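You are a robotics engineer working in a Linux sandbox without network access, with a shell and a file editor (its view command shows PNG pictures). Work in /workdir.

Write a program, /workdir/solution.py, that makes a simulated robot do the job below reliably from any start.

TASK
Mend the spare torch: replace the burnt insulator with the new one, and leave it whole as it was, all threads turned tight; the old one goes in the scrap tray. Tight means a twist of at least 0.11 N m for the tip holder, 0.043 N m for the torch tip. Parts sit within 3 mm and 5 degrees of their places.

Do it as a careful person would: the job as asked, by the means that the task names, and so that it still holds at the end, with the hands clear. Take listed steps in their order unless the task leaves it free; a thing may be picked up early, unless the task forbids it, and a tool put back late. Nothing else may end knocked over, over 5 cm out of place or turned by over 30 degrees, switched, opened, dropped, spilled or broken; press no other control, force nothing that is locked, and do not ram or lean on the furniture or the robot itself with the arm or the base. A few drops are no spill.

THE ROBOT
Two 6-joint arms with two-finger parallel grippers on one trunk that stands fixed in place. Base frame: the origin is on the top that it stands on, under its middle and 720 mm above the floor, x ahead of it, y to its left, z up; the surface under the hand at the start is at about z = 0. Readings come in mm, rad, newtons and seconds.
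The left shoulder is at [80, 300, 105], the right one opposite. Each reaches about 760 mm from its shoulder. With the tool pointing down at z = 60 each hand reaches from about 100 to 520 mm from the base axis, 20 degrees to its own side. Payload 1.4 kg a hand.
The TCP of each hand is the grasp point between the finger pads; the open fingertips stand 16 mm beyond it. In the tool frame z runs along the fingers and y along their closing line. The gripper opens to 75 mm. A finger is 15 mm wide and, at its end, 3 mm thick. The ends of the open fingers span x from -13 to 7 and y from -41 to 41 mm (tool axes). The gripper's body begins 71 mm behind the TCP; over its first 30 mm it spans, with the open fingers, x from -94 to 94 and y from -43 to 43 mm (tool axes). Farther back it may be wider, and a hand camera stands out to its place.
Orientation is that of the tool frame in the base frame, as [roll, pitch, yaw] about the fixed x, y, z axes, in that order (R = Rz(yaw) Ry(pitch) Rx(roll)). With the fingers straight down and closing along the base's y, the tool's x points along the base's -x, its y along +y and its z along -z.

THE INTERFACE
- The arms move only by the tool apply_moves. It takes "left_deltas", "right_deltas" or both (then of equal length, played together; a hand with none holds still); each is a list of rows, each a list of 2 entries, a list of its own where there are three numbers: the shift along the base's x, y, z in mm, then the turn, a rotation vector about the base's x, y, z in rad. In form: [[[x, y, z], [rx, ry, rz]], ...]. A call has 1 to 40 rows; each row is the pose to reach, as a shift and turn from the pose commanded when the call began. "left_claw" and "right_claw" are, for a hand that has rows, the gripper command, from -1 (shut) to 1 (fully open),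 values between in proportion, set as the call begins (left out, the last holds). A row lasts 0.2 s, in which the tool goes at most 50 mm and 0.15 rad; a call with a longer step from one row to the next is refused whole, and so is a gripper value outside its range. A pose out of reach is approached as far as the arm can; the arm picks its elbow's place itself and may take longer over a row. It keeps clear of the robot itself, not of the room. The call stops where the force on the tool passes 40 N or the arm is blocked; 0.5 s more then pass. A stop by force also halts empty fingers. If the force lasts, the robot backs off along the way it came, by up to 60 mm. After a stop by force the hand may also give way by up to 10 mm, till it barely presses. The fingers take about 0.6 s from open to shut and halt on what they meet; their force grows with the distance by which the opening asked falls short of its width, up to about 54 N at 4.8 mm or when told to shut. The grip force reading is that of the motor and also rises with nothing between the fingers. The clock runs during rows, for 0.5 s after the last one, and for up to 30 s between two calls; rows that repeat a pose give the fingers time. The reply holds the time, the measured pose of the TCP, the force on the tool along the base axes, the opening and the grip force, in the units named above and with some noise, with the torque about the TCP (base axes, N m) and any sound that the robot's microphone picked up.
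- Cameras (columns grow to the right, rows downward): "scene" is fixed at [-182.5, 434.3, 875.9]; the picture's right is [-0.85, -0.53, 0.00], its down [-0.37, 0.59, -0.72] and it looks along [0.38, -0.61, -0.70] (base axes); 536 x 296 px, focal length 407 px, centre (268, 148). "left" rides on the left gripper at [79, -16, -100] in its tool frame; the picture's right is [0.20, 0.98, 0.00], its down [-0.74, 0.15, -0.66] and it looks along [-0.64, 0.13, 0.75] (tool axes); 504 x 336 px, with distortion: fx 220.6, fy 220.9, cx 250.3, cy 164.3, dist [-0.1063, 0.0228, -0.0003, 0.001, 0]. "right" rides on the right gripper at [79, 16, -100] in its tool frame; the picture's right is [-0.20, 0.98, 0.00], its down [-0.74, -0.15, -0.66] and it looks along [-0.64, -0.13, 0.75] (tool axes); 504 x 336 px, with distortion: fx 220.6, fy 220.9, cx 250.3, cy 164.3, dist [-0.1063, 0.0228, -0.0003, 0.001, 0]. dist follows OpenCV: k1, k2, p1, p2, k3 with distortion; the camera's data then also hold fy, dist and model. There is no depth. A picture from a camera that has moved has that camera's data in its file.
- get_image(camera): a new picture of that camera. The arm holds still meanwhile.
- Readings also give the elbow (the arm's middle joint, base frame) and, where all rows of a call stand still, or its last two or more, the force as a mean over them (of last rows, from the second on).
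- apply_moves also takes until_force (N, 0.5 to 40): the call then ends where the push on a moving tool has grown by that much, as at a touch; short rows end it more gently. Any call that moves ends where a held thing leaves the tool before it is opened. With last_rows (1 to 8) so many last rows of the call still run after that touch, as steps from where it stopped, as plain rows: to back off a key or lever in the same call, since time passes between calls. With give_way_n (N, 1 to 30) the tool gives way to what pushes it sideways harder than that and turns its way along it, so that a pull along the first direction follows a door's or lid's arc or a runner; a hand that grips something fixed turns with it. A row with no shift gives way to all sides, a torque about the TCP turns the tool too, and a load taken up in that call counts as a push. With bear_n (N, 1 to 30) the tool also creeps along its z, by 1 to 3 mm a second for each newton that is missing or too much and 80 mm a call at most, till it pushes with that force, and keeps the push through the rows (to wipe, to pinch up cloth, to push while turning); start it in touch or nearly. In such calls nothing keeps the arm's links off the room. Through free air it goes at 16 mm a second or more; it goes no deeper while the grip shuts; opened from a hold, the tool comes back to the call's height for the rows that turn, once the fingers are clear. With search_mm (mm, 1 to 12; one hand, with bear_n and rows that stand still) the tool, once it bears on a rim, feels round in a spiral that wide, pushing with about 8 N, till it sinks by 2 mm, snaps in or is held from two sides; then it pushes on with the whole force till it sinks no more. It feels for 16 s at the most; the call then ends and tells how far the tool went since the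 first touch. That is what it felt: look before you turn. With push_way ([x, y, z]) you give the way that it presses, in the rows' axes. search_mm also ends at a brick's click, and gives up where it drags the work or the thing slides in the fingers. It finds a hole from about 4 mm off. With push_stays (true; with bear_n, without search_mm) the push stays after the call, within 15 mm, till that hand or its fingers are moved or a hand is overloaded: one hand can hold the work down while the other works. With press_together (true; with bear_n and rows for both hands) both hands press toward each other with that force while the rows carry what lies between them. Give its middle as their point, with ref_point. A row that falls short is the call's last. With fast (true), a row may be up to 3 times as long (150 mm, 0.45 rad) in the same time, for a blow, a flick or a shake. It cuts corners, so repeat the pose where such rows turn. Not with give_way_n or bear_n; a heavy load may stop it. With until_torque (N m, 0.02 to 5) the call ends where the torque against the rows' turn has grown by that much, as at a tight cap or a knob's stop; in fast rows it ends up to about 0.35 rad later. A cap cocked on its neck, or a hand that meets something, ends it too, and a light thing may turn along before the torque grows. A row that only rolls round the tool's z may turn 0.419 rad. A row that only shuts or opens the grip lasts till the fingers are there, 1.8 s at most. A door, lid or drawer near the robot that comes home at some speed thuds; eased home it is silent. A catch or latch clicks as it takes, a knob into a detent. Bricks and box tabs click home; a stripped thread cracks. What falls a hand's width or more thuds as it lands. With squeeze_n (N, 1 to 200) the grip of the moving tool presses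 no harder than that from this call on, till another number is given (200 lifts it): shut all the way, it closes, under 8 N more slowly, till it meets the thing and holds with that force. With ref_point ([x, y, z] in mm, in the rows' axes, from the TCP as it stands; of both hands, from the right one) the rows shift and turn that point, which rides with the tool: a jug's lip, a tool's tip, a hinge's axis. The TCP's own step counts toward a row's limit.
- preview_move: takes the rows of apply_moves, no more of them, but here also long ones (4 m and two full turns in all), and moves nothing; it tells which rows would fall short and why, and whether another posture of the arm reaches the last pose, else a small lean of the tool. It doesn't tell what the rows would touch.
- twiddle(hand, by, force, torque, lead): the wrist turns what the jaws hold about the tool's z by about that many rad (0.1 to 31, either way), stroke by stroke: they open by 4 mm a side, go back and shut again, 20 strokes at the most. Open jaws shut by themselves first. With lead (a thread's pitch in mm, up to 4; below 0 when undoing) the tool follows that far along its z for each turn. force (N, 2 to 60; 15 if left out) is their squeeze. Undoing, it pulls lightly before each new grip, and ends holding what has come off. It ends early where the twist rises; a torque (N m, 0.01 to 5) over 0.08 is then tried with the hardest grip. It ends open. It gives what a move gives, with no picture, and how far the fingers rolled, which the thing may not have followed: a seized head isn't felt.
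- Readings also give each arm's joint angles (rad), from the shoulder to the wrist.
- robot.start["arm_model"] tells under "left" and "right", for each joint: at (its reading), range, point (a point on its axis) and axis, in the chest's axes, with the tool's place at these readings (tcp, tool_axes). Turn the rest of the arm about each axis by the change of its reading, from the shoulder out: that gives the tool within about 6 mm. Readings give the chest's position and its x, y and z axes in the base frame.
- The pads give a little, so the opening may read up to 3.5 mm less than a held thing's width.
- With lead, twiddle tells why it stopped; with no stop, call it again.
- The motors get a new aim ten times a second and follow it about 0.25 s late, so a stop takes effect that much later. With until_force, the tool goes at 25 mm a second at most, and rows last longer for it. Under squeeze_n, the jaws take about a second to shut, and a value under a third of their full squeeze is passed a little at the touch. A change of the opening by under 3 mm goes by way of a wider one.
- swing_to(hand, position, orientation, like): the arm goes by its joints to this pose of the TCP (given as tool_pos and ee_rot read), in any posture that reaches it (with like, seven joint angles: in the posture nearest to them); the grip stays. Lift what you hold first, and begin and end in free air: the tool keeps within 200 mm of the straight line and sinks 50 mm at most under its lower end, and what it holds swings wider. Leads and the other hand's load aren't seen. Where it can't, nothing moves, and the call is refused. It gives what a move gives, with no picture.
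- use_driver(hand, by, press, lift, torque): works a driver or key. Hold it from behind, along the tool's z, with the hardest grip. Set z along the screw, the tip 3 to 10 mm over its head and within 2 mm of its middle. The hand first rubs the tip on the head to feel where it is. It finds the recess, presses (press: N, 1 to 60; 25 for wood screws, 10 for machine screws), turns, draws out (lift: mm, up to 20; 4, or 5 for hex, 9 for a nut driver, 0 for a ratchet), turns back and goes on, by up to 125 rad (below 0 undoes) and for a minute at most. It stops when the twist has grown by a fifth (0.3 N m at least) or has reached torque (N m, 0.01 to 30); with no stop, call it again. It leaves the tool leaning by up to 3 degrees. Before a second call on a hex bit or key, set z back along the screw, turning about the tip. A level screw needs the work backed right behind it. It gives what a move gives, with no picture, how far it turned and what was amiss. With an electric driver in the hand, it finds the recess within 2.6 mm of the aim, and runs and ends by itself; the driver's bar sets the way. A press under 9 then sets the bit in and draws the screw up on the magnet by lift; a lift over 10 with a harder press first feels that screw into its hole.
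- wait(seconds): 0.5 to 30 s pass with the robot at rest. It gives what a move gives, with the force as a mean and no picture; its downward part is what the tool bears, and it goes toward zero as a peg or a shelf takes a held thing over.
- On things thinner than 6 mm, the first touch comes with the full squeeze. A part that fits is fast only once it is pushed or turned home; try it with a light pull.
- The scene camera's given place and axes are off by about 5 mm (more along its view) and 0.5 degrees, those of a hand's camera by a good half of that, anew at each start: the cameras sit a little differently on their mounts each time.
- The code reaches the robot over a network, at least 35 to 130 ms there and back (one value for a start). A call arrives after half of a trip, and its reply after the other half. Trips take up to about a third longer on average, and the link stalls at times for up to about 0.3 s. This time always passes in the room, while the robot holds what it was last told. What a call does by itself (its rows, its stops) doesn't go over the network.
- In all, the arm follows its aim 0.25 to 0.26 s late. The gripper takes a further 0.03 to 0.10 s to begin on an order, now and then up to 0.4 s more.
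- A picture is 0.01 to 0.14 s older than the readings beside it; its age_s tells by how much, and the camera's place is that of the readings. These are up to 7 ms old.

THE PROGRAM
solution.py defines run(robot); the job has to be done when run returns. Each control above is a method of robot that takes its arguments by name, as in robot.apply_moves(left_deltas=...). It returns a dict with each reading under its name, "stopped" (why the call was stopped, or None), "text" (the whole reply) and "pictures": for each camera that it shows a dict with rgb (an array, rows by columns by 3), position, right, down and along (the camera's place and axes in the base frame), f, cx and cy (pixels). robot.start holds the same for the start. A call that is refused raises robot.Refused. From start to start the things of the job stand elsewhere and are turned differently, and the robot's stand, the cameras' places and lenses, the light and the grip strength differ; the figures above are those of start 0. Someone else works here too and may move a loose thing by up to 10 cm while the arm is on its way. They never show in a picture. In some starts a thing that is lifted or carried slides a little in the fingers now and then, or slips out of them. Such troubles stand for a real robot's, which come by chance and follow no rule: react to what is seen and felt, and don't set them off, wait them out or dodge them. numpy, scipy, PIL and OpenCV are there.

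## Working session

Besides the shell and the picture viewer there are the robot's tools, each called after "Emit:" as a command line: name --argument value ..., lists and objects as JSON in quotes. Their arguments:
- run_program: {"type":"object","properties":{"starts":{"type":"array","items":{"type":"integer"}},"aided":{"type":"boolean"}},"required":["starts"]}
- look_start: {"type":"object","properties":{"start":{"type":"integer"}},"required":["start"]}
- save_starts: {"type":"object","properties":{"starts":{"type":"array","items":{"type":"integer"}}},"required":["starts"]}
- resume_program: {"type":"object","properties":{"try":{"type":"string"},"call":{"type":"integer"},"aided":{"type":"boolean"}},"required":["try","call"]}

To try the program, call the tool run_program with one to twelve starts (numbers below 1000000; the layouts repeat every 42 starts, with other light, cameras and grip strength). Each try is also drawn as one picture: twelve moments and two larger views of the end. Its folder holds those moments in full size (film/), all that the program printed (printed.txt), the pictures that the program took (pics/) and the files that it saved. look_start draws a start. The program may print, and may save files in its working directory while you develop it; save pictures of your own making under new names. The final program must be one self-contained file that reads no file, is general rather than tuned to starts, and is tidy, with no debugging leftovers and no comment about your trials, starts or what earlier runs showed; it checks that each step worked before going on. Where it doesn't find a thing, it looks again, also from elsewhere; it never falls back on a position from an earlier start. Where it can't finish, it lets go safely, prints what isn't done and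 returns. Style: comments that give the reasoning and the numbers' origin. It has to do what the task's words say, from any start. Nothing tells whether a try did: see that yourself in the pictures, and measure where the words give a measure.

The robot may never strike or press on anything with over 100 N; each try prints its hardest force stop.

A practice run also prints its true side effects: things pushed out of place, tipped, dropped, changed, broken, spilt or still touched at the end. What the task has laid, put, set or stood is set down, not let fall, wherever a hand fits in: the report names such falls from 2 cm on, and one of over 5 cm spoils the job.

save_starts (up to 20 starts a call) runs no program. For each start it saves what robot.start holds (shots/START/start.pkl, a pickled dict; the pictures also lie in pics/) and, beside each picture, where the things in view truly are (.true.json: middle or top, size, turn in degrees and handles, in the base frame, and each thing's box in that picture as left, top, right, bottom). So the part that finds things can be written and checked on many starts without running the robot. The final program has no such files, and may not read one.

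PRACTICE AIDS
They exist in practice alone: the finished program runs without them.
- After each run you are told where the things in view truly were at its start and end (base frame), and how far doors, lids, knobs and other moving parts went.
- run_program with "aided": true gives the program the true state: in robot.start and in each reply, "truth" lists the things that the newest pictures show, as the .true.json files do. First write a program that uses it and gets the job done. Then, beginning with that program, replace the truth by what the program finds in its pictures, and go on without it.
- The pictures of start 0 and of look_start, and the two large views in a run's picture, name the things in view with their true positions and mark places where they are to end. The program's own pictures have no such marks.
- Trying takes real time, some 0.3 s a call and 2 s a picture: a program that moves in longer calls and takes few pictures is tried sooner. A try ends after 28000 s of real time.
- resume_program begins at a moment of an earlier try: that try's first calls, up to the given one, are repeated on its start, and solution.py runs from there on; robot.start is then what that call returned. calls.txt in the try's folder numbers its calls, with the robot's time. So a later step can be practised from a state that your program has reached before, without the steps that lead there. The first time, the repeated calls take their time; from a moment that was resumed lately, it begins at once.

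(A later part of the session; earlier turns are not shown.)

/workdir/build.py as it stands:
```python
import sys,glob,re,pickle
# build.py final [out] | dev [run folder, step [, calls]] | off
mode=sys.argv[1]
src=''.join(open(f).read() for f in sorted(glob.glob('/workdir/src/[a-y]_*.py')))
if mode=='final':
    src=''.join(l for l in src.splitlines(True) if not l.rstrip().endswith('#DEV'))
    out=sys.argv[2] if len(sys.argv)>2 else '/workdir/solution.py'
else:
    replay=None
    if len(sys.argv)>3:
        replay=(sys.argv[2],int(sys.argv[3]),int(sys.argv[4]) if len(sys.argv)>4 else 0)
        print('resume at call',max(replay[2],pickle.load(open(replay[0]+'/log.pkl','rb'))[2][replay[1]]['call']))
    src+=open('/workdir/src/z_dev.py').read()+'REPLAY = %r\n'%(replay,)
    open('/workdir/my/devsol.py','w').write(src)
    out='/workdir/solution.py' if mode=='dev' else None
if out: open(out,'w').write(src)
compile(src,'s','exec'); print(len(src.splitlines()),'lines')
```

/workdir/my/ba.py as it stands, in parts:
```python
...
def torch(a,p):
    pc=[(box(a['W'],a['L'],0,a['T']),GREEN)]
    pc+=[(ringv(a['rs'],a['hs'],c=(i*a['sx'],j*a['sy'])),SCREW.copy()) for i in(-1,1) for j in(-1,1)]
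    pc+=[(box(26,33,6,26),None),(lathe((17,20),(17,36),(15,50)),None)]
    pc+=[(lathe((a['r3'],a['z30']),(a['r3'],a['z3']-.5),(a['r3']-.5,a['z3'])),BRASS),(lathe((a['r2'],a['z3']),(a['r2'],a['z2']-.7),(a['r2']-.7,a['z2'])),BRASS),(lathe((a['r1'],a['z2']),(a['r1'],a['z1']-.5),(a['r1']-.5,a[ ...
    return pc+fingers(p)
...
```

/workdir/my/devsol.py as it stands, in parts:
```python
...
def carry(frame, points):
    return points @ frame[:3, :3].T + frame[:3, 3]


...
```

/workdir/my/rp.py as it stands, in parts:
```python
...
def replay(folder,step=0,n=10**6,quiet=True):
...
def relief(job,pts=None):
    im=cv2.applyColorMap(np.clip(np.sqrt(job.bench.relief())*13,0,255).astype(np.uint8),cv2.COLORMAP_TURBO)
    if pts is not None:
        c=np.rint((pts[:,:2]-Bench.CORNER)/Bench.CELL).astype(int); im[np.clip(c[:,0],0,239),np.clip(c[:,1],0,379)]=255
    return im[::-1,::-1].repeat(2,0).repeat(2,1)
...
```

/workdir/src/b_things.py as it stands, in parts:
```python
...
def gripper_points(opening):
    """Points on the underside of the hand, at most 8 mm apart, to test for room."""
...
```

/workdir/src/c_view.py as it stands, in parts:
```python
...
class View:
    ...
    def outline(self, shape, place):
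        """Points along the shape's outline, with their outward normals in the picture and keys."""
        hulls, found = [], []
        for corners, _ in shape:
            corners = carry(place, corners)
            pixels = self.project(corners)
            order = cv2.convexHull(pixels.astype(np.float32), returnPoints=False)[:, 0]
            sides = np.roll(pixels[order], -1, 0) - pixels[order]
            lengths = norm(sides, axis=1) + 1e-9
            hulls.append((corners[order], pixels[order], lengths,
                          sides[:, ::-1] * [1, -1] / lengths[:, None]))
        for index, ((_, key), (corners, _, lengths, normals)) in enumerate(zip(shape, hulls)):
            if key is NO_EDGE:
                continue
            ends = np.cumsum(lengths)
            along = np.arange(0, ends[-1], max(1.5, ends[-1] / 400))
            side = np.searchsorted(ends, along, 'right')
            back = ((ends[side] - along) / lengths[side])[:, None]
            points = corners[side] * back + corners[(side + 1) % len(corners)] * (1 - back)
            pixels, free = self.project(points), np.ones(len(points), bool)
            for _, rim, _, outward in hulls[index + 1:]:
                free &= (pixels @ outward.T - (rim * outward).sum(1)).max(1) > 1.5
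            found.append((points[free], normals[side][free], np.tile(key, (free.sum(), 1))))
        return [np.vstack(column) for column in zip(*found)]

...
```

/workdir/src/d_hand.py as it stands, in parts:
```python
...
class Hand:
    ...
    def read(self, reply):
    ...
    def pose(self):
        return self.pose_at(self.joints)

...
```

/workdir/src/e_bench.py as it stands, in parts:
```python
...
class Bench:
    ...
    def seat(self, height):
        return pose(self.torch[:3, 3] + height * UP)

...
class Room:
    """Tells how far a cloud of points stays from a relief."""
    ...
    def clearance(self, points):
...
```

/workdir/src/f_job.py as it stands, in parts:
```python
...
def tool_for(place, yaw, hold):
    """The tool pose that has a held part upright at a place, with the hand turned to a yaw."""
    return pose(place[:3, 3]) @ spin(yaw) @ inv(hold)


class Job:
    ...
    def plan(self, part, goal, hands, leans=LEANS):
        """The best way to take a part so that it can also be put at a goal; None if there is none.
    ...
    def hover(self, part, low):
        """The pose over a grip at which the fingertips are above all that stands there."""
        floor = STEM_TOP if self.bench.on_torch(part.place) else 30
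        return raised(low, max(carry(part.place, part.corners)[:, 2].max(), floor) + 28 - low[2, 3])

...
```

```bash
cd /workdir; python - <<'E'
def sub(f,a,b,n=1):
    s=open(f).read(); assert a in s,(f,a); open(f,'w').write(s.replace(a,b,n))
sub('/workdir/src/c_view.py',"np.arange(0, ends[-1], max(1.5, ends[-1] / 400))","np.arange(0, ends[-1] - 1e-6, max(1.5, ends[-1] / 400))")
E
python build.py off; cat > my/t1.py <<'E'
from rp import *
job=replay('runs/020_start9',5,269)
hand=job.hand
print(hand.pose[:3,3],job.new.place[:3,3],job.bench.torch[:3,3])
pl=job.plan(job.new,job.bench.seat(62),job.hands)
t=job.hover(job.new,tool_for(job.new.place,pl.yaw,pl.hold))
pts=carry(t,gripper_points(37))
room=Room(np.maximum(job.bench.relief(),30))
for h in (0,20,40,60,100): print(h,room.clearance(pts+[0,0,h]))
cv2.imwrite('m.png',relief(job,pts)[150:,100:600].repeat(2,0).repeat(2,1))
E
cd my; python t1.py; grep -E "off by|  go |seen" ../runs/020_start9/printed.txt | sed -n 20,60p | cut -c1-150
```

```text
1484 lines
[244.98 189.58  55.07] [ 76.53 105.25   0.  ] [176.14   9.11   0.  ]
[ 269] plan new insulator ('left', np.float64(12.4), 'lean', np.float64(-0.0), 'swing', np.float64(0.65))
0 9
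20 15
40 15
60 15
100 15
[  55]   seen [-1.87 -0.72  0.21 -0.22  0.13 -0.32] 0.99 250 at [ -0.64   1.7  169.89]
[  57]   seen [ 0.75 -0.45 -0.98  0.22  0.29  0.2 ] 0.88 178 at [119.09  64.74  62.2 ]
      go [ 0.   0.  90.1] -> [ 2.3 -2.9  2.9 -1.1 -1.2 -0. ]
[  62]   seen [-1.   -1.17  0.22  0.18  0.35 -0.17] 0.86 212 at [114.79  71.56 113.29]
[  65]   seen [ 1.31  1.47  0.64 -0.22 -0.69  0.38] 0.99 247 at [  0.18   3.87 170.83]
      go [-0.2 -3.9 -4.8] -> [-2.   3.3  2.2  6.7  2.3  0. ]
      go [ -2.    3.3 -50.8] -> [-1.2  1.9 -3.1  1.   0.7 -0.1]
      go [-1.2  1.9 -3.1] -> [ 0.5 -4.2 -0.  -1.2 -0.3  0.1]
      go [ 0.5 -4.2 -0. ] -> [-0.1  0.4  0.8 -0.  -0.1 -0. ]
[  70]   seen [-1.1  -0.05 -0.45 -0.1  -0.14 -0.41] 0.99 346 at [ -0.99  -0.45 111.77]
[  70]   off by [0.99 0.45 1.23 0.06 0.05 0.39]
      go [-2.6  4.3 -1.3] -> [ 0.1 -1.2 -2.   0.1  0.  -0.2]
      go [ 0.1 -1.2 -2. ] -> [-0.7  2.2 -0.6  0.7  0.2  0.3]
      go [-0.7  2.2 -0.6] -> [ 0.3 -3.4 -1.1 -0.7 -0.1 -0.2]
[  80]   seen [-0.52 -1.15 -0.06 -0.4  -0.05 -0.01] 0.99 346 at [ -0.86   2.25 113.78]
[  80]   off by [ 0.86 -2.25 -1.04 -0.25 -0.05 -0.23]
      go [ 0.9 -2.2 -1. ] -> [-0.3  1.5  1.6  0.1  0.   0.1]
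      go [-0.3  1.5  1.6] -> [ 1.3 -2.7  0.6 -0.8 -0.2  0.1]
      go [ 1.3 -2.7  0.6] -> [-0.6  4.8 -2.2  1.   0.2  0.1]
[  84]   seen [ 0.16  1.5   0.12  0.34 -0.15  0.15] 0.99 337 at [  0.77  -3.34 115.04]
[  84]   off by [-0.77  3.34 -2.31  0.69  0.4  -0.02]
      go [-0.8  3.3 -2.3] -> [ 0.8 -2.3  1.4 -0.6 -0.2 -0.1]
      go [ 0.8 -2.3  1.4] -> [ 0.5  1.7  0.3  0.2  0.1 -0. ]
      go [0.5 1.7 0.3] -> [-0.3 -4.3  4.  -1.  -0.3 -0.2]
[  88]   seen [-0.38 -0.91 -0.2  -0.28  0.05 -0.01] 0.97 346 at [ -0.09   3.37 108.49]
[  88]   off by [ 0.09 -3.37  4.24 -0.71 -0.35 -0.16]
      go [ 0.1 -3.4  4.2] -> [ 2.5 -1.6  1.7 -0.6  0.1  0.4]
      go [ 2.5 -1.6  1.7] -> [ 0.5 -0.5  0.6 -0.2 -0.1 -0.1]
[  91]   seen [ 0.1   0.51 -0.08  0.16 -0.26 -0.17] 0.98 345 at [ -0.42   1.05 112.02]
[  91]   off by [ 0.42 -1.05  0.71 -0.32  0.12  0.08]
      go [-0.6  3.2 -1.5] -> [-0.3 -3.1 -1.  -0.2 -0.3 -0.3]
      go [-0.3 -3.1 -1. ] -> [-1.6  3.9 -0.   0.5  0.6 -0. ]
      go [-1.6  3.9 -0. ] -> [-0.7 -0.8 -0.5 -0.4 -0.3 -0.2]
[ 101]   seen [-0.01 -0.72 -0.04 -0.26  0.11  0.16] 0.98 343 at [  0.71   0.06 113.02]
[ 101]   off by [-0.71 -0.06 -0.45 -0.15 -0.42 -0.37]
      go [ 2.2 -4.8 -2.2] -> [-1.6  2.3  0.4  0.7  0.  -0.1]
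      go [-1.6  2.3  0.4] -> [ 2.9 -0.8 -0.4 -0.3 -0.   0.3]
      go [ 2.9 -0.8 -0.4] -> [-1.3  2.4  0.4  0.6  0.1 -0.1]
[ 111]   seen [-0.52  1.06  0.44  0.19  0.17 -0.03] 0.99 339 at [  0.8   -1.37 113.06]
[ 111]   off by [-0.8   1.37 -0.04  0.43 -0.04 -0.09]
      go [ 0.1 -2.   2.6] -> [-2.3  2.1  3.2  0.1  0.4  0. ]
```

View /workdir/my/m.png

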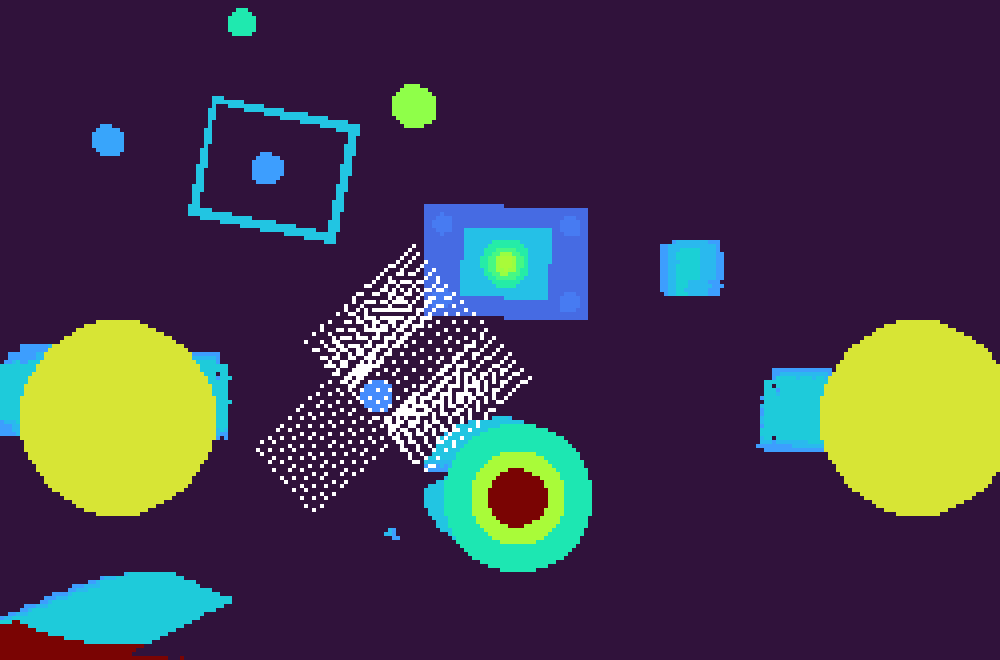

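```bash
cd /workdir; ls; wc -l src/*; cat src/a_head.py src/b_things.py src/c_view.py
```

```text
build.py
exp
my
pics
runs
shots
solution.py
src
start0
   86 src/a_head.py
  107 src/b_things.py
  179 src/c_view.py
  240 src/d_hand.py
  108 src/e_bench.py
  694 src/f_job.py
   69 src/z_dev.py
 1483 total
"""Mend the spare torch: swap its burnt insulator for the new one and put it together again.

From the stem up the torch is: insulator, gas diffuser, tip holder (the tip rides in it) and
nozzle.  The parts come off in turn and stand on the bench, the burnt insulator goes in the scrap
tray, and they go back on in reverse order.

The arm's readings are off by millimetres and degrees, so all fine work is guided by the hand
camera: outlines of known shapes are fitted to the picture's edges.  The torch's base plate is the
landmark that tells where the hand truly is.  The last millimetre is found by feel.

Lengths are in mm, angles in rad, forces in N.  A pose is a 4 x 4 matrix.
"""
from collections import namedtuple

import cv2
import numpy as np
from numpy.linalg import inv, norm
from scipy.ndimage import map_coordinates
from scipy.spatial.transform import Rotation


class Trouble(Exception):
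    """A step did not work."""


# ------------------------------------------------------------------------------------- geometry

UP = np.array([0.0, 0.0, 1.0])


def turn(vector):
    return Rotation.from_rotvec(vector).as_matrix()


def pose(position=(0, 0, 0), rotation=np.eye(3)):
    matrix = np.eye(4)
    matrix[:3, :3], matrix[:3, 3] = rotation, position
    return matrix


def spin(angle):
    """A turn about the z axis, as a pose."""
    return pose(rotation=turn(angle * UP))


def carry(frame, points):
    return points @ frame[:3, :3].T + frame[:3, 3]


def gap(start, end):
    """Shift and rotation vector, in the outer axes, that take one pose to the other."""
    rotation = Rotation.from_matrix(end[:3, :3] @ start[:3, :3].T)
    return np.r_[end[:3, 3] - start[:3, 3], rotation.as_rotvec()]


def nudged(start, step):
    return pose(start[:3, 3] + step[:3], turn(step[3:]) @ start[:3, :3])


def raised(start, height):
    return pose(height * UP) @ start


def pointing_down(yaw, lean=0.0):
    """Tool axes with the fingers down, leaning away from the camera's side."""
    return turn(yaw * UP) @ turn([0, -lean, 0]) @ np.diag([-1.0, 1.0, -1.0])


def grid(step, x, y=0, z=0):
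    """Offsets on a grid that reaches so far to both sides along each axis."""
    axes = [step * np.arange(-int(half / step), int(half / step) + 1) for half in (x, y, z)]
    return np.stack(np.meshgrid(*axes), -1).reshape(-1, 3).astype(float)


def lathe(*profile, sides=40):
    """Corners of a turned body, from (radius, height) pairs."""
    angles = np.arange(sides) * 2 * np.pi / sides
    return np.vstack([np.c_[r * np.cos(angles), r * np.sin(angles), np.full(sides, z)]
                      for r, z in profile])


def box(half_x, half_y, bottom, top):
    return np.array([[i * half_x, j * half_y, z]
                     for z in (bottom, top) for i in (-1, 1) for j in (-1, 1)], float)


# --------------------------------------------------------------------------------------- things
# A shape is a list of convex pieces, (corners, key); later pieces hide earlier ones.  The key is
# a weighting of red, green and blue that rises from the piece to what lies round it.  All sizes
# were measured in pictures from the hand cameras.

GREEN = (-0.65, 0, 1)       # blind to shadows on the blue bench
YELLOW = (-0.7, 0, 0.7)
RED = (-0.7, 0.7, 0)
BRIGHT = (0, 0, -1)
WHITE = (-1, 0, 0.4)
DARK = (0.3, 0.4, 0.3)
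FINGER = (-0.5, 0, 1)
ANY_EDGE = (0, 0, 0)        # metal mirrors its surroundings, so any step in colour counts
NO_EDGE = None              # the piece only hides others

TORCH_BASE = (
    [(box(40.16, 60.17, 2.44, 6.19), GREEN)]
    + [(lathe((6.15, 8.93)) + [28 * i, 48 * j, 0], BRIGHT) for i in (-1, 1) for j in (-1, 1)]
    + [(box(25, 32, 6, 26), NO_EDGE), (lathe((16.5, 20), (16.5, 36), (14.5, 50)), NO_EDGE)])
STEM = lathe((10.8, 50), (10.8, 62), (6.8, 91), (3.9, 100))
STEM_TOP = 100.0
TRAY = [(box(55, 45, 0, 28), YELLOW)]
TRAY_FLOOR = 4.0
TRUNK = ((55, 45), (34, 100), (20, 400))        # radius and height of its steps
ARM_FOOT = (72, 130)                            # the robot keeps its hands out of this cylinder
PITCH = 1.25                                    # of the tip holder's thread
THREAD_START = 96.0                             # height of the holder's foot before it bites


class Part:
    """A turned part of the torch.  Its frame has the origin in the middle of its foot.

    seat: height of the foot on the torch.  rim: height of the foot where it can first catch when
    put on.  pinch: height over the foot at which the finger pads take it.
    """

    def __init__(self, name, shape, seat, rim, pinch, width, squeeze):
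        self.name, self.shape, self.seat, self.rim = name, shape, seat, rim
        self.pinch, self.width, self.squeeze = pinch, width, squeeze
        self.corners = np.vstack([corners for corners, _ in shape])
        self.height = self.corners[:, 2].max()
        self.radius = norm(self.corners[:, :2], axis=1).max()
        self.place = None       # pose on the bench or the torch; None while held or lost
        self.last_at = np.zeros(3)      # where to begin looking for it when it is lost


def ring(height, key):
    return [(lathe((10.5, 0), (10.5, height)), key), (lathe((7.1, height)), ANY_EDGE)]


def torch_parts():
    """The parts from the top down, and the new insulator.

    The fingertips end 6 mm beyond the pinch, so they stay 3.5 mm or more clear of what is below.
    The nozzle is taken low, since it has to rise 90 mm and the arm reaches only so high.
    """
    nozzle = [(lathe((14.45, 0), (14.45, 67.2), (10.27, 88)), ANY_EDGE), (lathe((7.8, 88)), DARK)]
    holder = [(lathe((9.2, 0), (9.2, 22)), ANY_EDGE),
              (lathe((4.83, 22), (4.83, 39.9), (2.87, 46)), ANY_EDGE)]
    return (Part('nozzle', nozzle, seat=50, rim=92, pinch=16, width=29, squeeze=35),
            Part('tip holder', holder, seat=92, rim=100, pinch=11, width=18.5, squeeze=45),
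            Part('gas diffuser', ring(18, WHITE), seat=74, rim=91, pinch=11, width=21, squeeze=25),
            Part('burnt insulator', ring(12, ANY_EDGE), seat=62, rim=91, pinch=9.5, width=21,
                 squeeze=25),
            Part('new insulator', ring(12, RED), seat=62, rim=91, pinch=9.5, width=21, squeeze=25))


def torch_tip():
    """The tip is never taken out of its holder, only tried for tightness."""
    return Part('torch tip', [(lathe((4.83, 0), (2.87, 24)), ANY_EDGE)], seat=114, rim=114,
                pinch=10, width=9.7, squeeze=30)


PINCH_POINT = np.array([0.0, 0.0, 10.0])        # in the tool frame, 6 mm short of the fingertips
FULLY_OPEN = 75.0


def finger_piece(side, opening, *sections):
    """Part of a finger, from cross-sections (z, least x, greatest x, thickness) in tool axes."""
    return np.array([[x, side * (opening / 2 + 0.25 + y), z]
                     for z, *xs, thickness in sections for x in xs for y in (0, thickness)])


def gripper_shape(opening):
    tips = [finger_piece(side, opening, (16, -4.85, 6, 2.73), (-20, -37.4, 7.48, 8.12))
            for side in (-1, 1)]
    roots = [finger_piece(side, opening, (-7, -28, 9, 9), (-50, -90, 12, 47)) for side in (-1, 1)]
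    rail = box(53, 60, -85, -55) - [41, 0, 0]
    return [(tip, FINGER) for tip in tips] + [(piece, NO_EDGE) for piece in roots + [rail]]


def gripper_points(opening):
    """Points on the underside of the hand, at most 8 mm apart, to test for room."""
    def patch(x0, x1, y0, y1, z):
        return [(x, y, z) for x in np.linspace(x0, x1, int((x1 - x0) / 8) + 2)
                for y in np.linspace(y0, y1, int((y1 - y0) / 8) + 2)]

    half, finger = opening / 2, []
    for z in np.linspace(16, -45, 10):
        back, front, thickness = (np.interp(-z, [-16, 20, 45], values)
                                  for values in ([-5, -37, -90], [6, 8, 12], [3, 8, 47]))
        finger += patch(back, front, half, half + thickness, z)
    body = patch(-94, 12, -half - 47, half + 47, -55)
    camera = patch(60, 94, -32, 32, -85) + patch(12, 60, -32, 32, -110)
    return np.vstack([finger, np.multiply(finger, [1, -1, 1]), body, camera])


# --------------------------------------------------------------------------------------- seeing

Fit = namedtuple('Fit', 'pose share count')     # share of the outline's points that met an edge


class View:
    """A picture from a hand camera, undistorted and colour-balanced on the blue bench top."""

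    SIZE = (600, 400)                           # room for the picture once it is undistorted
    MIDDLE = np.array([300.0, 200.0])
    BENCH_COLOUR = np.array([95.0, 112.0, 130.0])

    def __init__(self, picture, tool, mount, opening):
        self.tool, self.mount, self.opening, self.focus = tool, mount, opening, picture['f']
        self.drawn = []  #DEV
        self.anchored = False       # whether the torch's plate has told where the camera truly is
        lens = np.array([[self.focus, 0, picture['cx']],
                         [0, picture.get('fy', self.focus), picture['cy']], [0, 0, 1]])
        ideal = np.array([[self.focus, 0, self.MIDDLE[0]], [0, self.focus, self.MIDDLE[1]],
                          [0, 0, 1]])
        maps = cv2.initUndistortRectifyMap(lens, np.array(picture.get('dist', np.zeros(5)), float),
                                           None, ideal, self.SIZE, cv2.CV_32FC1)
        rgb = np.asarray(picture['rgb'], np.float32)
        rgb *= (self.BENCH_COLOUR / self.bench_colour(rgb)).astype(np.float32)
        self.image = cv2.remap(cv2.GaussianBlur(rgb, (0, 0), 0.6), *maps, cv2.INTER_CUBIC)
        self.valid = cv2.erode(cv2.remap(np.ones(rgb.shape[:2], np.uint8), *maps,
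                                         cv2.INTER_NEAREST), np.ones((7, 7), np.uint8)) > 0
        red, green, blue = np.moveaxis(cv2.GaussianBlur(self.image, (0, 0), 0.8), 2, 0)
        # The bench has blue = 1.37 red, in light and in shade; grey things have about 1.
        self.bench = (blue > 1.17 * red) & (blue > 1.05 * green) & (blue > 55)
        self.colours = {GREEN: (green > 1.2 * blue) & (green > red) & (green > 30),
                        YELLOW: (green > 1.8 * blue) & (green > 0.65 * red) & (red > 90),
                        RED: (red > 1.6 * green) & (red > 1.4 * blue) & (red > 70)}

    @staticmethod
    def bench_colour(rgb):
        """The bench is the bluest large thing in sight."""
        pixels = rgb[::4, ::4].reshape(-1, 3)
        pixels = pixels[pixels[:, 2] > 60]
        blueness = pixels[:, 2] / (pixels[:, 0] + 1)
        return np.median(pixels[blueness > 0.93 * np.percentile(blueness, 85)], 0)

    @property
    def camera(self):
        return self.tool @ self.mount

    def project(self, points):
        seen = carry(inv(self.camera), points)
        return self.MIDDLE + self.focus * seen[..., :2] / np.maximum(seen[..., 2:], 5)

    def on_level(self, pixels, height):
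        """Where the rays through these pixels meet a level plane; nan if they never do."""
        rays = np.c_[(pixels - self.MIDDLE) / self.focus, np.ones(len(pixels))]
        rays, origin = rays @ self.camera[:3, :3].T, self.camera[:3, 3]
        drop = np.where(rays[:, 2] < -0.1, rays[:, 2], np.nan)
        return origin + rays * ((height - origin[2]) / drop)[:, None]

    def sample(self, image, pixels):
        columns = np.clip(np.rint(pixels[..., 0]), 0, self.SIZE[0] - 1).astype(int)
        rows = np.clip(np.rint(pixels[..., 1]), 0, self.SIZE[1] - 1).astype(int)
        return image[rows, columns]

    def fingers(self):
        return [carry(self.tool, corners) for corners, _ in gripper_shape(self.opening)]

    def open_sight(self, hidden):
        """Mask of the pixels that none of these convex bodies covers."""
        covered = np.zeros(self.valid.shape, np.uint8)
        for corners in hidden:
            hull = cv2.convexHull(np.rint(self.project(corners)).astype(np.int32))
            cv2.fillConvexPoly(covered, hull, 1)
        return self.valid & (cv2.dilate(covered, np.ones((3, 3), np.uint8)) == 0)

    def outline(self, shape, place):
        """Points along the shape's outline, with their outward normals in the picture and keys."""
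        hulls, found = [], []
        for corners, _ in shape:
            corners = carry(place, corners)
            pixels = self.project(corners)
            order = cv2.convexHull(pixels.astype(np.float32), returnPoints=False)[:, 0]
            sides = np.roll(pixels[order], -1, 0) - pixels[order]
            lengths = norm(sides, axis=1) + 1e-9
            hulls.append((corners[order], pixels[order], lengths,
                          sides[:, ::-1] * [1, -1] / lengths[:, None]))
        for index, ((_, key), (corners, _, lengths, normals)) in enumerate(zip(shape, hulls)):
            if key is NO_EDGE:
                continue
            ends = np.cumsum(lengths)
            along = np.arange(0, ends[-1] - 1e-6, max(1.5, ends[-1] / 400))
            side = np.searchsorted(ends, along, 'right')
            back = ((ends[side] - along) / lengths[side])[:, None]
            points = corners[side] * back + corners[(side + 1) % len(corners)] * (1 - back)
            pixels, free = self.project(points), np.ones(len(points), bool)
            for _, rim, _, outward in hulls[index + 1:]:
                free &= (pixels @ outward.T - (rim * outward).sum(1)).max(1) > 1.5
            found.append((points[free], normals[side][free], np.tile(key, (free.sum(), 1))))
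        return [np.vstack(column) for column in zip(*found)]

    @staticmethod
    def contrast(change, keys):
        """How much a change of colour, from inside to outside, is like the edge looked for."""
        unkeyed = np.hypot(0.5 * change.mean(-1), change[..., 2] - change[..., 0])
        return np.where(keys.any(-1), (change * keys).sum(-1), unkeyed)

    def search(self, shape, places, offsets, hidden):
        """Of these poses, each shifted by each offset, the one whose outline meets most edges."""
        sight, best = self.open_sight(hidden), (-np.inf, None)
        for place in places:
            points, normals, keys = (values[::2] for values in self.outline(shape, place))
            pixels = self.project(points + offsets[:, None])
            change = (self.sample(self.image, pixels + 2 * normals)
                      - self.sample(self.image, pixels - 2 * normals))
            edges = np.clip(self.contrast(change, keys), -25, 25) * self.sample(sight, pixels)
            scores = edges.mean(1)
            if scores.max() > best[0]:
                best = scores.max(), pose(offsets[scores.argmax()]) @ place
        return best[1]

    def edges(self, pixels, normals, keys, reach):
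        """Distance along each normal to the best edge within reach, and a weight for it."""
        steps = np.arange(-reach - 1.5, reach + 1.51, 0.5)
        x, y = np.moveaxis(pixels[:, None] + normals[:, None] * steps[:, None], 2, 0)
        profile = np.stack([map_coordinates(self.image[..., c], [y, x], order=1)
                            for c in range(3)], -1)
        slope, steps = self.contrast(profile[:, 4:] - profile[:, :-4], keys[:, None]), steps[2:-2]
        before, here, after = slope[:, :-2], slope[:, 1:-1], slope[:, 2:]
        peaks = np.where((here >= before) & (here > after) & (here > 6), here, 0)
        best = (np.sqrt(peaks) * np.exp(-0.5 * (steps[1:-1] / reach) ** 2)).argmax(1)
        before, here, after, peaks = (values[np.arange(len(best)), best]
                                      for values in (before, here, after, peaks))
        vertex = 0.25 * (before - after) / np.minimum(before - 2 * here + after, -1e-6)
        return steps[1:-1][best] + np.clip(vertex, -0.5, 0.5), np.minimum(peaks / 20, 1)

    def fit(self, shape, place, frame, spread, hidden, reaches=(4, 3, 2, 1.5, 1.5)):
        """Move a shape onto the picture's edges.

        It may shift along and turn about the axes of frame; spread holds the six standard
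        deviations with which it is expected to.  reaches: how far (px) each round looks for edges.
        """
        sight, spread, state = self.open_sight(hidden), np.array(spread, float), np.zeros(6)
        to_camera, fitted = inv(self.camera), place
        for reach in reaches:
            points, normals, keys = self.outline(shape, fitted)
            visible = self.sample(sight, self.project(points))
            if visible.sum() < 12:
                return Fit(place, 0.0, 0)
            points, normals, keys = points[visible], normals[visible], keys[visible]
            miss, weights = self.edges(self.project(points), normals, keys, reach)
            seen = carry(to_camera, points)
            pull = np.c_[normals, -(normals * seen[:, :2]).sum(1) / seen[:, 2]]
            pull = self.focus / seen[:, 2:] * pull @ (to_camera @ frame)[:3, :3]
            slopes = np.c_[pull, np.cross(carry(inv(frame), points), pull)] * spread
            step = np.zeros(6)
            for _ in range(4):
                # Cauchy weights: edges that belong to something else count for little.
                robust = weights / (1 + ((miss - slopes @ step) / (0.3 * reach)) ** 2)
                weighted = slopes.T * robust / (0.5 * reach) ** 2
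                step = np.linalg.solve(weighted @ slopes + np.eye(6), weighted @ miss - state)
            state += step
            shift, rotation = np.split(state * spread, 2)
            fitted = frame @ pose(shift, turn(rotation)) @ inv(frame) @ place
        met = (weights > 0.35) & (np.abs(miss - slopes @ step) < 0.9)
        self.drawn.append((self.project(points), met))  #DEV
        return Fit(fitted, met.mean(), len(met))

    def patches(self, colour, height, least, most):
        """Middles of the patches of a colour that cover so many mm2 of the plane at a height."""
        mask = cv2.morphologyEx(self.colours[colour].astype(np.uint8), cv2.MORPH_CLOSE,
                                np.ones((3, 3), np.uint8))
        found = []
        for contour in cv2.findContours(mask, cv2.RETR_EXTERNAL, cv2.CHAIN_APPROX_SIMPLE)[0]:
            rim = self.on_level(cv2.convexHull(contour)[:, 0].astype(float), height)
            if len(rim) > 2 and (norm(rim, axis=1) < 800).all():
                moments = cv2.moments(rim[:, :2].astype(np.float32))
                if least < moments['m00'] < most:
                    found.append(np.array([moments['m10'], moments['m01'], 0]) / moments['m00'])
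        return found
```

```bash
cd /workdir; cat src/d_hand.py src/e_bench.py
```

```text
# --------------------------------------------------------------------------------------- moving

class Chain:
    """Kinematics of one arm, as its motors read it."""

    SCALE = np.array([1, 1, 1, 200, 200, 200.0])        # a turn counts like a 200 mm lever

    def __init__(self, start, side):
        model, chest = start['arm_model'][side], np.array(start['chest position'])
        self.used = [i for i, axis in enumerate(model['axis']) if np.any(axis)]
        self.at = np.array(model['at'])[self.used]
        self.low, self.high = np.array(model['range'])[self.used].T
        self.points = np.array(model['point'])[self.used] + chest
        self.axes = np.array(model['axis'])[self.used]
        self.axes /= norm(self.axes, axis=1)[:, None]
        self.tool = pose(model['tcp'] + chest,
                         Rotation.from_matrix(np.transpose(model['tool_axes'])).as_matrix())

    def linkage(self, joints):
        """The tool's pose and its Jacobian."""
        link, points, axes = np.eye(4), [], []
        for rotation, point, axis in zip(turn(self.axes * (joints - self.at)[:, None]),
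                                         self.points, self.axes):
            points.append(carry(link, point))
            axes.append(link[:3, :3] @ axis)
            link = link @ pose(point - rotation @ point, rotation)
        tool = link @ self.tool
        return tool, np.c_[np.cross(axes, tool[:3, 3] - points), axes].T

    def forward(self, joints):
        return self.linkage(joints)[0]

    def inverse(self, target, joints):
        """Joint angles for a pose, found from these on; None if there are none."""
        for _ in range(25):
            tool, slopes = self.linkage(joints)
            error, slopes = gap(tool, target) * self.SCALE, slopes * self.SCALE[:, None]
            if np.abs(error).max() < 0.01:
                return joints
            step = np.linalg.solve(slopes.T @ slopes + np.eye(6), slopes.T @ error)
            joints = joints + step * min(1, 0.5 / np.abs(step).max())
        return None


class Hand:
    """One arm with its gripper and camera.  Its poses are true ones, as far as they are known."""

    # Expected errors of the readings: six joint offsets, then shift and turn of the arm's foot.
    # The foot's are wide, since the torch's first sighting defines the frame that is worked in.
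    ERROR_SPREAD = np.array([.02, .015, .015, .04, .04, .06, 20, 20, 4, .012, .012, .06])
    PLAY = np.array([0.8, 0.8, 0.6, 0.004, 0.004, 0.004])       # what the gears' backlash adds
    STIFFNESS = np.array([80, 80, 80, 10, 10, 10.0])            # N m/rad; 0.7 N/mm at the tool

    def __init__(self, robot, side):
        self.robot, self.side, self.chain = robot, side, Chain(robot.start, side)
        self.shoulder = self.chain.points[0] * [1, 1, 0]
        self.inward = -np.sign(self.shoulder[1])
        self.read(robot.start)
        self.command = self.joints.copy()
        # Friction keeps each joint this far behind its command, until measure_friction knows better.
        self.lag = np.array([0.007, 0.008, 0.014, 0.012, 0.012, 0.011])
        self.errors, self.remainder, self.sightings = np.zeros(12), np.zeros(6), {}
        picture = robot.start['pictures'][side]
        axes = Rotation.from_matrix(np.c_[picture['right'], picture['down'], picture['along']])
        self.mount = inv(self.chain.forward(self.joints)) @ pose(picture['position'],
                                                                 axes.as_matrix())
        self.part = None
        self.hold = self.first_hold = None      # the part's pose in the tool: now, and as gripped
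        self.awake = False

    def read(self, reply):
        def value(name):
            return np.array(reply[f'{self.side}_{name}'], float)

        # The tool's pose is given more finely than the joint angles, so they are refined from it.
        tool = pose(value('tool_pos'), Rotation.from_euler('xyz', value('ee_rot')).as_matrix())
        rough = value('joint angles')[self.chain.used]
        fine = self.chain.inverse(tool, rough)
        self.joints = rough if fine is None else fine
        self.opening, self.reply = float(value('opening')), reply

    # Where the hand truly is.

    def foot(self):
        rotation = turn(self.errors[9:])
        return pose(self.errors[6:9] + self.shoulder - rotation @ self.shoulder, rotation)

    def pose_at(self, joints):
        return nudged(self.foot() @ self.chain.forward(joints + self.errors[:6]), self.remainder)

    @property
    def pose(self):
        return self.pose_at(self.joints)

    def sighted(self, true_pose):
        """Learn from a pose that the camera measured: fit the arm's errors to all such poses."""
        self.sightings[tuple(np.round(self.joints / 0.25))] = self.joints, true_pose
        self.remainder = np.zeros(6)
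        for _ in range(2):
            rows, misses = [np.diag(1 / self.ERROR_SPREAD)], [-self.errors / self.ERROR_SPREAD]
            foot = self.foot()
            for joints, seen in self.sightings.values():
                tool, slopes = self.chain.linkage(joints + self.errors[:6])
                tool = foot @ tool
                by_foot = np.eye(6)
                by_foot[:3, 3:] = np.cross(np.eye(3), tool[:3, 3] - self.shoulder).T
                rows.append(np.c_[np.kron(np.eye(2), foot[:3, :3]) @ slopes, by_foot]
                            / self.PLAY[:, None])
                misses.append(gap(tool, seen) / self.PLAY)
            self.errors = self.errors + np.linalg.lstsq(np.vstack(rows), np.concatenate(misses),
                                                        rcond=None)[0]
        self.remainder = gap(self.pose, true_pose)

    def look(self):
        picture = self.robot.get_image(camera=self.side)['pictures'][self.side]
        return View(picture, self.pose, self.mount, self.opening)

    # What it can reach.

    def bearing(self, point):
        return np.arctan2(point[1] - self.shoulder[1], point[0] - self.shoulder[0])

    def joints_for(self, target, margin=0.03):
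        """Joint angles that put the tool at a pose, or None if that is out of reach."""
        bearing = self.bearing(target[:3, 3])
        roll = bearing - np.arctan2(-target[0, 1], target[1, 1])
        guess = np.array([bearing, 0.4, 1.3, 1.2, np.pi / 2, (roll + np.pi) % (2 * np.pi) - np.pi])
        joints = self.chain.inverse(inv(self.foot()) @ nudged(target, -self.remainder), guess)
        if joints is None:
            return None
        joints = joints - self.errors[:6]
        inside = (joints > self.chain.low + margin) & (joints < self.chain.high - margin)
        return joints if inside.all() else None

    def joints_near(self, target):
        """As joints_for, but the fingers may lean outward, which lets the arm reach higher."""
        outward = turn(self.bearing(target[:3, 3]) * UP)[:, 0]
        for lean in np.arange(0, 0.9, 0.04):
            joints = self.joints_for(nudged(target, np.r_[0, 0, 0, lean * np.cross(outward, UP)]))
            if joints is not None:
                return joints
        raise Trouble(f'the {self.side} hand cannot reach {target[:3, 3].round()}')

    def line(self, start, end, stride=8.0):
        """Joint angles along a straight line, leaving out its start."""
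        step = gap(start, end)
        count = int(max(norm(step[:3]) / stride, norm(step[3:]) / 0.08)) + 1
        return [self.joints_near(nudged(start, step * (i + 1) / count)) for i in range(count)]

    # Moves.

    def rows(self, commands):
        start = self.chain.forward(self.command)
        steps = [gap(start, self.chain.forward(joints)) for joints in commands]
        return {f'{self.side}_deltas': [[step[:3].tolist(), step[3:].tolist()] for step in steps]}

    def send(self, commands, **options):
        """Command these joint angles in turn.  Returns why the robot stopped early, or None."""
        fine, last = [], self.command
        for joints in commands:
            step = gap(self.chain.forward(last), self.chain.forward(joints))
            count = int(max(norm(step[:3]) / 40, norm(step[3:]) / 0.13)) + 1    # a row's limits
            fine += [last + (joints - last) * (i + 1) / count for i in range(count)]
            last = joints
        for first in range(0, len(fine), 40):
            batch = fine[first:first + 40]
            self.read(self.robot.apply_moves(**self.rows(batch), **options))
            short = 'out of reach' if 'out of reach' in self.reply['text'] else None
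            if short or self.reply['stopped']:
                note('  STOPPED', extra(self.reply))  #DEV
                self.command = self.joints.copy()       # the robot has taken up where it stands
                return short or self.reply['stopped']
            self.command = batch[-1]
        return None

    def follow(self, path, free=True, **options):
        """Take the joints along a path, commanding each one ahead by what its friction holds back.

        The wrist needs three rows of rest to arrive.  After a free move, where nothing but friction
        holds the joints back, the place they got to tells where the command stands.
        """
        commands, way, anchor = [], np.zeros(6), self.joints
        for joints in path:
            moved = np.abs(joints - anchor) > 0.0015
            way, anchor = np.where(moved, np.sign(joints - anchor), way), np.where(moved, joints,
                                                                                   anchor)
            commands.append(np.clip(joints + way * self.lag, self.chain.low + 0.005,
                                    self.chain.high - 0.005))
        stopped = self.send(commands + commands[-1:] * 3, **options)
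        if stopped and not ('until_torque' in options and 'torque' in stopped):
            raise Trouble(f'the {self.side} hand was stopped ({stopped})')
        if free:
            slack = self.command - self.joints
            expected = np.where(way == 0, np.clip(slack, -self.lag, self.lag), way * self.lag)
            self.command = self.command + 0.7 * (expected - slack)
        return stopped

    def go(self, target, within=1.5, tries=3):
        """Go straight to a pose through free air, correcting until the readings say it is there."""
        for _ in range(tries):
            error = gap(self.pose, target)
            if norm(error[:3]) < within and norm(error[3:]) < 0.01 * within + 0.004:
                break
            self.follow(self.line(self.pose, target))
            print('      go', error.round(1)[:3], '->', (gap(self.pose, target) * [1, 1, 1, 57, 57, 57]).round(1))  #DEV

    def press(self, force):
        """Bear down so much harder.

        Each joint is commanded ahead by its own share of the load.  Just aiming deeper would tilt
        the wrist, and with it the part.
        """
        ahead = -force * self.chain.linkage(self.joints)[1][2] / 1000 / self.STIFFNESS
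        self.send([self.command + ahead * min(i / 6, 1) for i in range(1, 10)])

    def relax(self):
        """Command the pose that the arm has, so that it presses on nothing."""
        self.send([self.joints.copy()])

    def grips(self, part):
        """Whether the fingers stand as wide as a part; the pads give by up to 3.5 mm."""
        return -4 < self.opening - part.width < 2

    def open_to(self, opening):
        self.send([self.command] * 2, **{f'{self.side}_claw': 2 * opening / FULLY_OPEN - 1})

    def shut(self, squeeze):
        self.send([self.command] * 5, squeeze_n=squeeze, **{f'{self.side}_claw': -1})

    def measure_friction(self):
        """Swing all joints a little, there and back: they fall short by their lag both ways."""
        middle, swing = self.joints.copy(), 0.04 * np.array([1, -1, -1, -1, 1, 1])
        short = []
        for target in (middle + swing, middle - swing, middle + swing):
            start = self.command
            self.send([start + (target - start) * min(i / 4, 1) for i in range(1, 10)])
            short.append((target - self.joints) * np.sign(target - middle))
        self.lag = np.clip((short[0] + 2 * short[1] + short[2]) / 4, 0.003, 0.025)


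# ------------------------------------------------------------------------------------ the bench

class Bench:
    """What is known of the things on the bench and of the room between them."""

    CELL, CORNER, CELLS = 3.0, np.array([-120.0, -600.0]), (240, 380)
    LEVELS = (8, 16, 24, 32, 42, 54, 68, 84, 100, 120, 140, 165, 190, 215)
    UNSEEN = 400.0

    def __init__(self, parts, shoulders):
        self.parts, self.shoulders, self.torch, self.tray = parts, shoulders, None, None
        self.heights = np.full(self.CELLS, self.UNSEEN, np.float32)
        self.cells = self.CORNER + self.CELL * np.moveaxis(np.indices(self.CELLS), 0, 2)
        for shoulder in shoulders:      # out of the cameras' sight, and under the arm anyway
            self.heights[self.distance(shoulder) < 170] = 30

    def distance(self, point):
        return norm(self.cells - point[:2], axis=2)

    def seat(self, height):
        return pose(self.torch[:3, 3] + height * UP)

    def on_torch(self, place):
        return place is not None and norm(place[:2, 3] - self.torch[:2, 3]) < 4

    def bodies(self, but=None):
        """Corners of the stem and of the parts that stand or lie about."""
        return [carry(self.torch, STEM)] + [carry(part.place, part.corners) for part in self.parts
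                                            if part.place is not None and part is not but]

    def carve(self, view):
        """A ray that ends on bare bench shows that all it passes over is lower than the ray."""
        bare = cv2.morphologyEx((view.bench & view.valid).astype(np.uint8), cv2.MORPH_OPEN,
                                np.ones((3, 3), np.uint8))
        lens = np.array([[view.focus, 0, view.MIDDLE[0]], [0, view.focus, view.MIDDLE[1]], [0, 0, 1]])
        to_camera = inv(view.camera)[:3]
        depth = self.cells @ to_camera[2, :2] + to_camera[2, 3]
        for level in self.LEVELS:
            plane = np.c_[to_camera[:, [1, 0]] * self.CELL, to_camera @ [*self.CORNER, level, 1]]
            passed = cv2.warpPerspective(bare, lens @ plane, self.CELLS[::-1],
                                         flags=cv2.WARP_INVERSE_MAP | cv2.INTER_NEAREST) > 0
            passed &= depth + level * to_camera[2, 2] > 20
            self.heights[passed] = np.minimum(self.heights[passed],
                                              level if level > self.LEVELS[0] else 0)

    def footprint(self, corners):
        cells = np.rint((corners[:, :2] - self.CORNER) / self.CELL).astype(np.int32)
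        return cv2.fillConvexPoly(np.zeros(self.CELLS, np.uint8),
                                  cv2.convexHull(cells[:, ::-1].copy()), 1) > 0

    def forget(self, corners):
        """A known thing stands, or stood, here: the carved relief need not show it."""
        outline = self.footprint(corners).astype(np.uint8)
        self.heights[cv2.dilate(outline, disc(12 / self.CELL)) > 0] = 0

    def block(self, point):
        """Something unknown stands here."""
        self.heights[self.distance(point) < 40] = 60

    def relief(self, without=()):
        """Heights of all that is in the way: the carved relief, with the known things drawn in."""
        heights = self.heights.copy()
        # The torch hides the bench close behind it from most places, but nothing tall is there.
        # The same goes for the robot's trunk.
        near = (self.distance(self.torch[:3, 3]) < 85) | (self.distance(np.zeros(2)) < 80)
        heights[near] = np.minimum(heights[near], 28)
        things = [lathe(step) for step in TRUNK]
        things += [lathe(ARM_FOOT) + shoulder for shoulder in self.shoulders]
        things += [carry(self.torch, corners) for corners, _ in TORCH_BASE]
        if 'stem' not in without:
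            things += [carry(self.torch, lathe((radius, top))) for radius, top in
                       ((10.8, 62), (6.8, 91), (3.9, STEM_TOP))]
        things += [carry(part.place, part.corners) for part in self.parts
                   if part.place is not None and part not in without]
        if self.tray is not None:
            heights[self.footprint(carry(self.tray, TRAY[0][0]))] = 28
            heights[self.footprint(carry(self.tray, box(48, 38, 0, 0)))] = 0
        for corners in things:
            inside = self.footprint(corners)
            heights[inside] = np.maximum(heights[inside], corners[:, 2].max())
        return heights


def disc(radius):
    size = 2 * int(round(radius)) + 1
    return cv2.getStructuringElement(cv2.MORPH_ELLIPSE, (size, size))


class Room:
    """Tells how far a cloud of points stays from a relief."""

    MARGINS = (3, 6, 9, 15)

    def __init__(self, relief):
        self.grown = [cv2.dilate(np.where(relief > 0, relief + margin, -np.inf).astype(np.float32),
                                 disc(margin / Bench.CELL)) for margin in self.MARGINS]

    def clearance(self, points):
        cells = np.rint((points[:, :2] - Bench.CORNER) / Bench.CELL).astype(int)
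        rows, columns = np.clip(cells, 0, np.subtract(Bench.CELLS, 1)).T
        kept = 0
        for margin, heights in zip(self.MARGINS, self.grown):
            if (points[:, 2] < heights[rows, columns]).any():
                break
            kept = margin
        return kept
```

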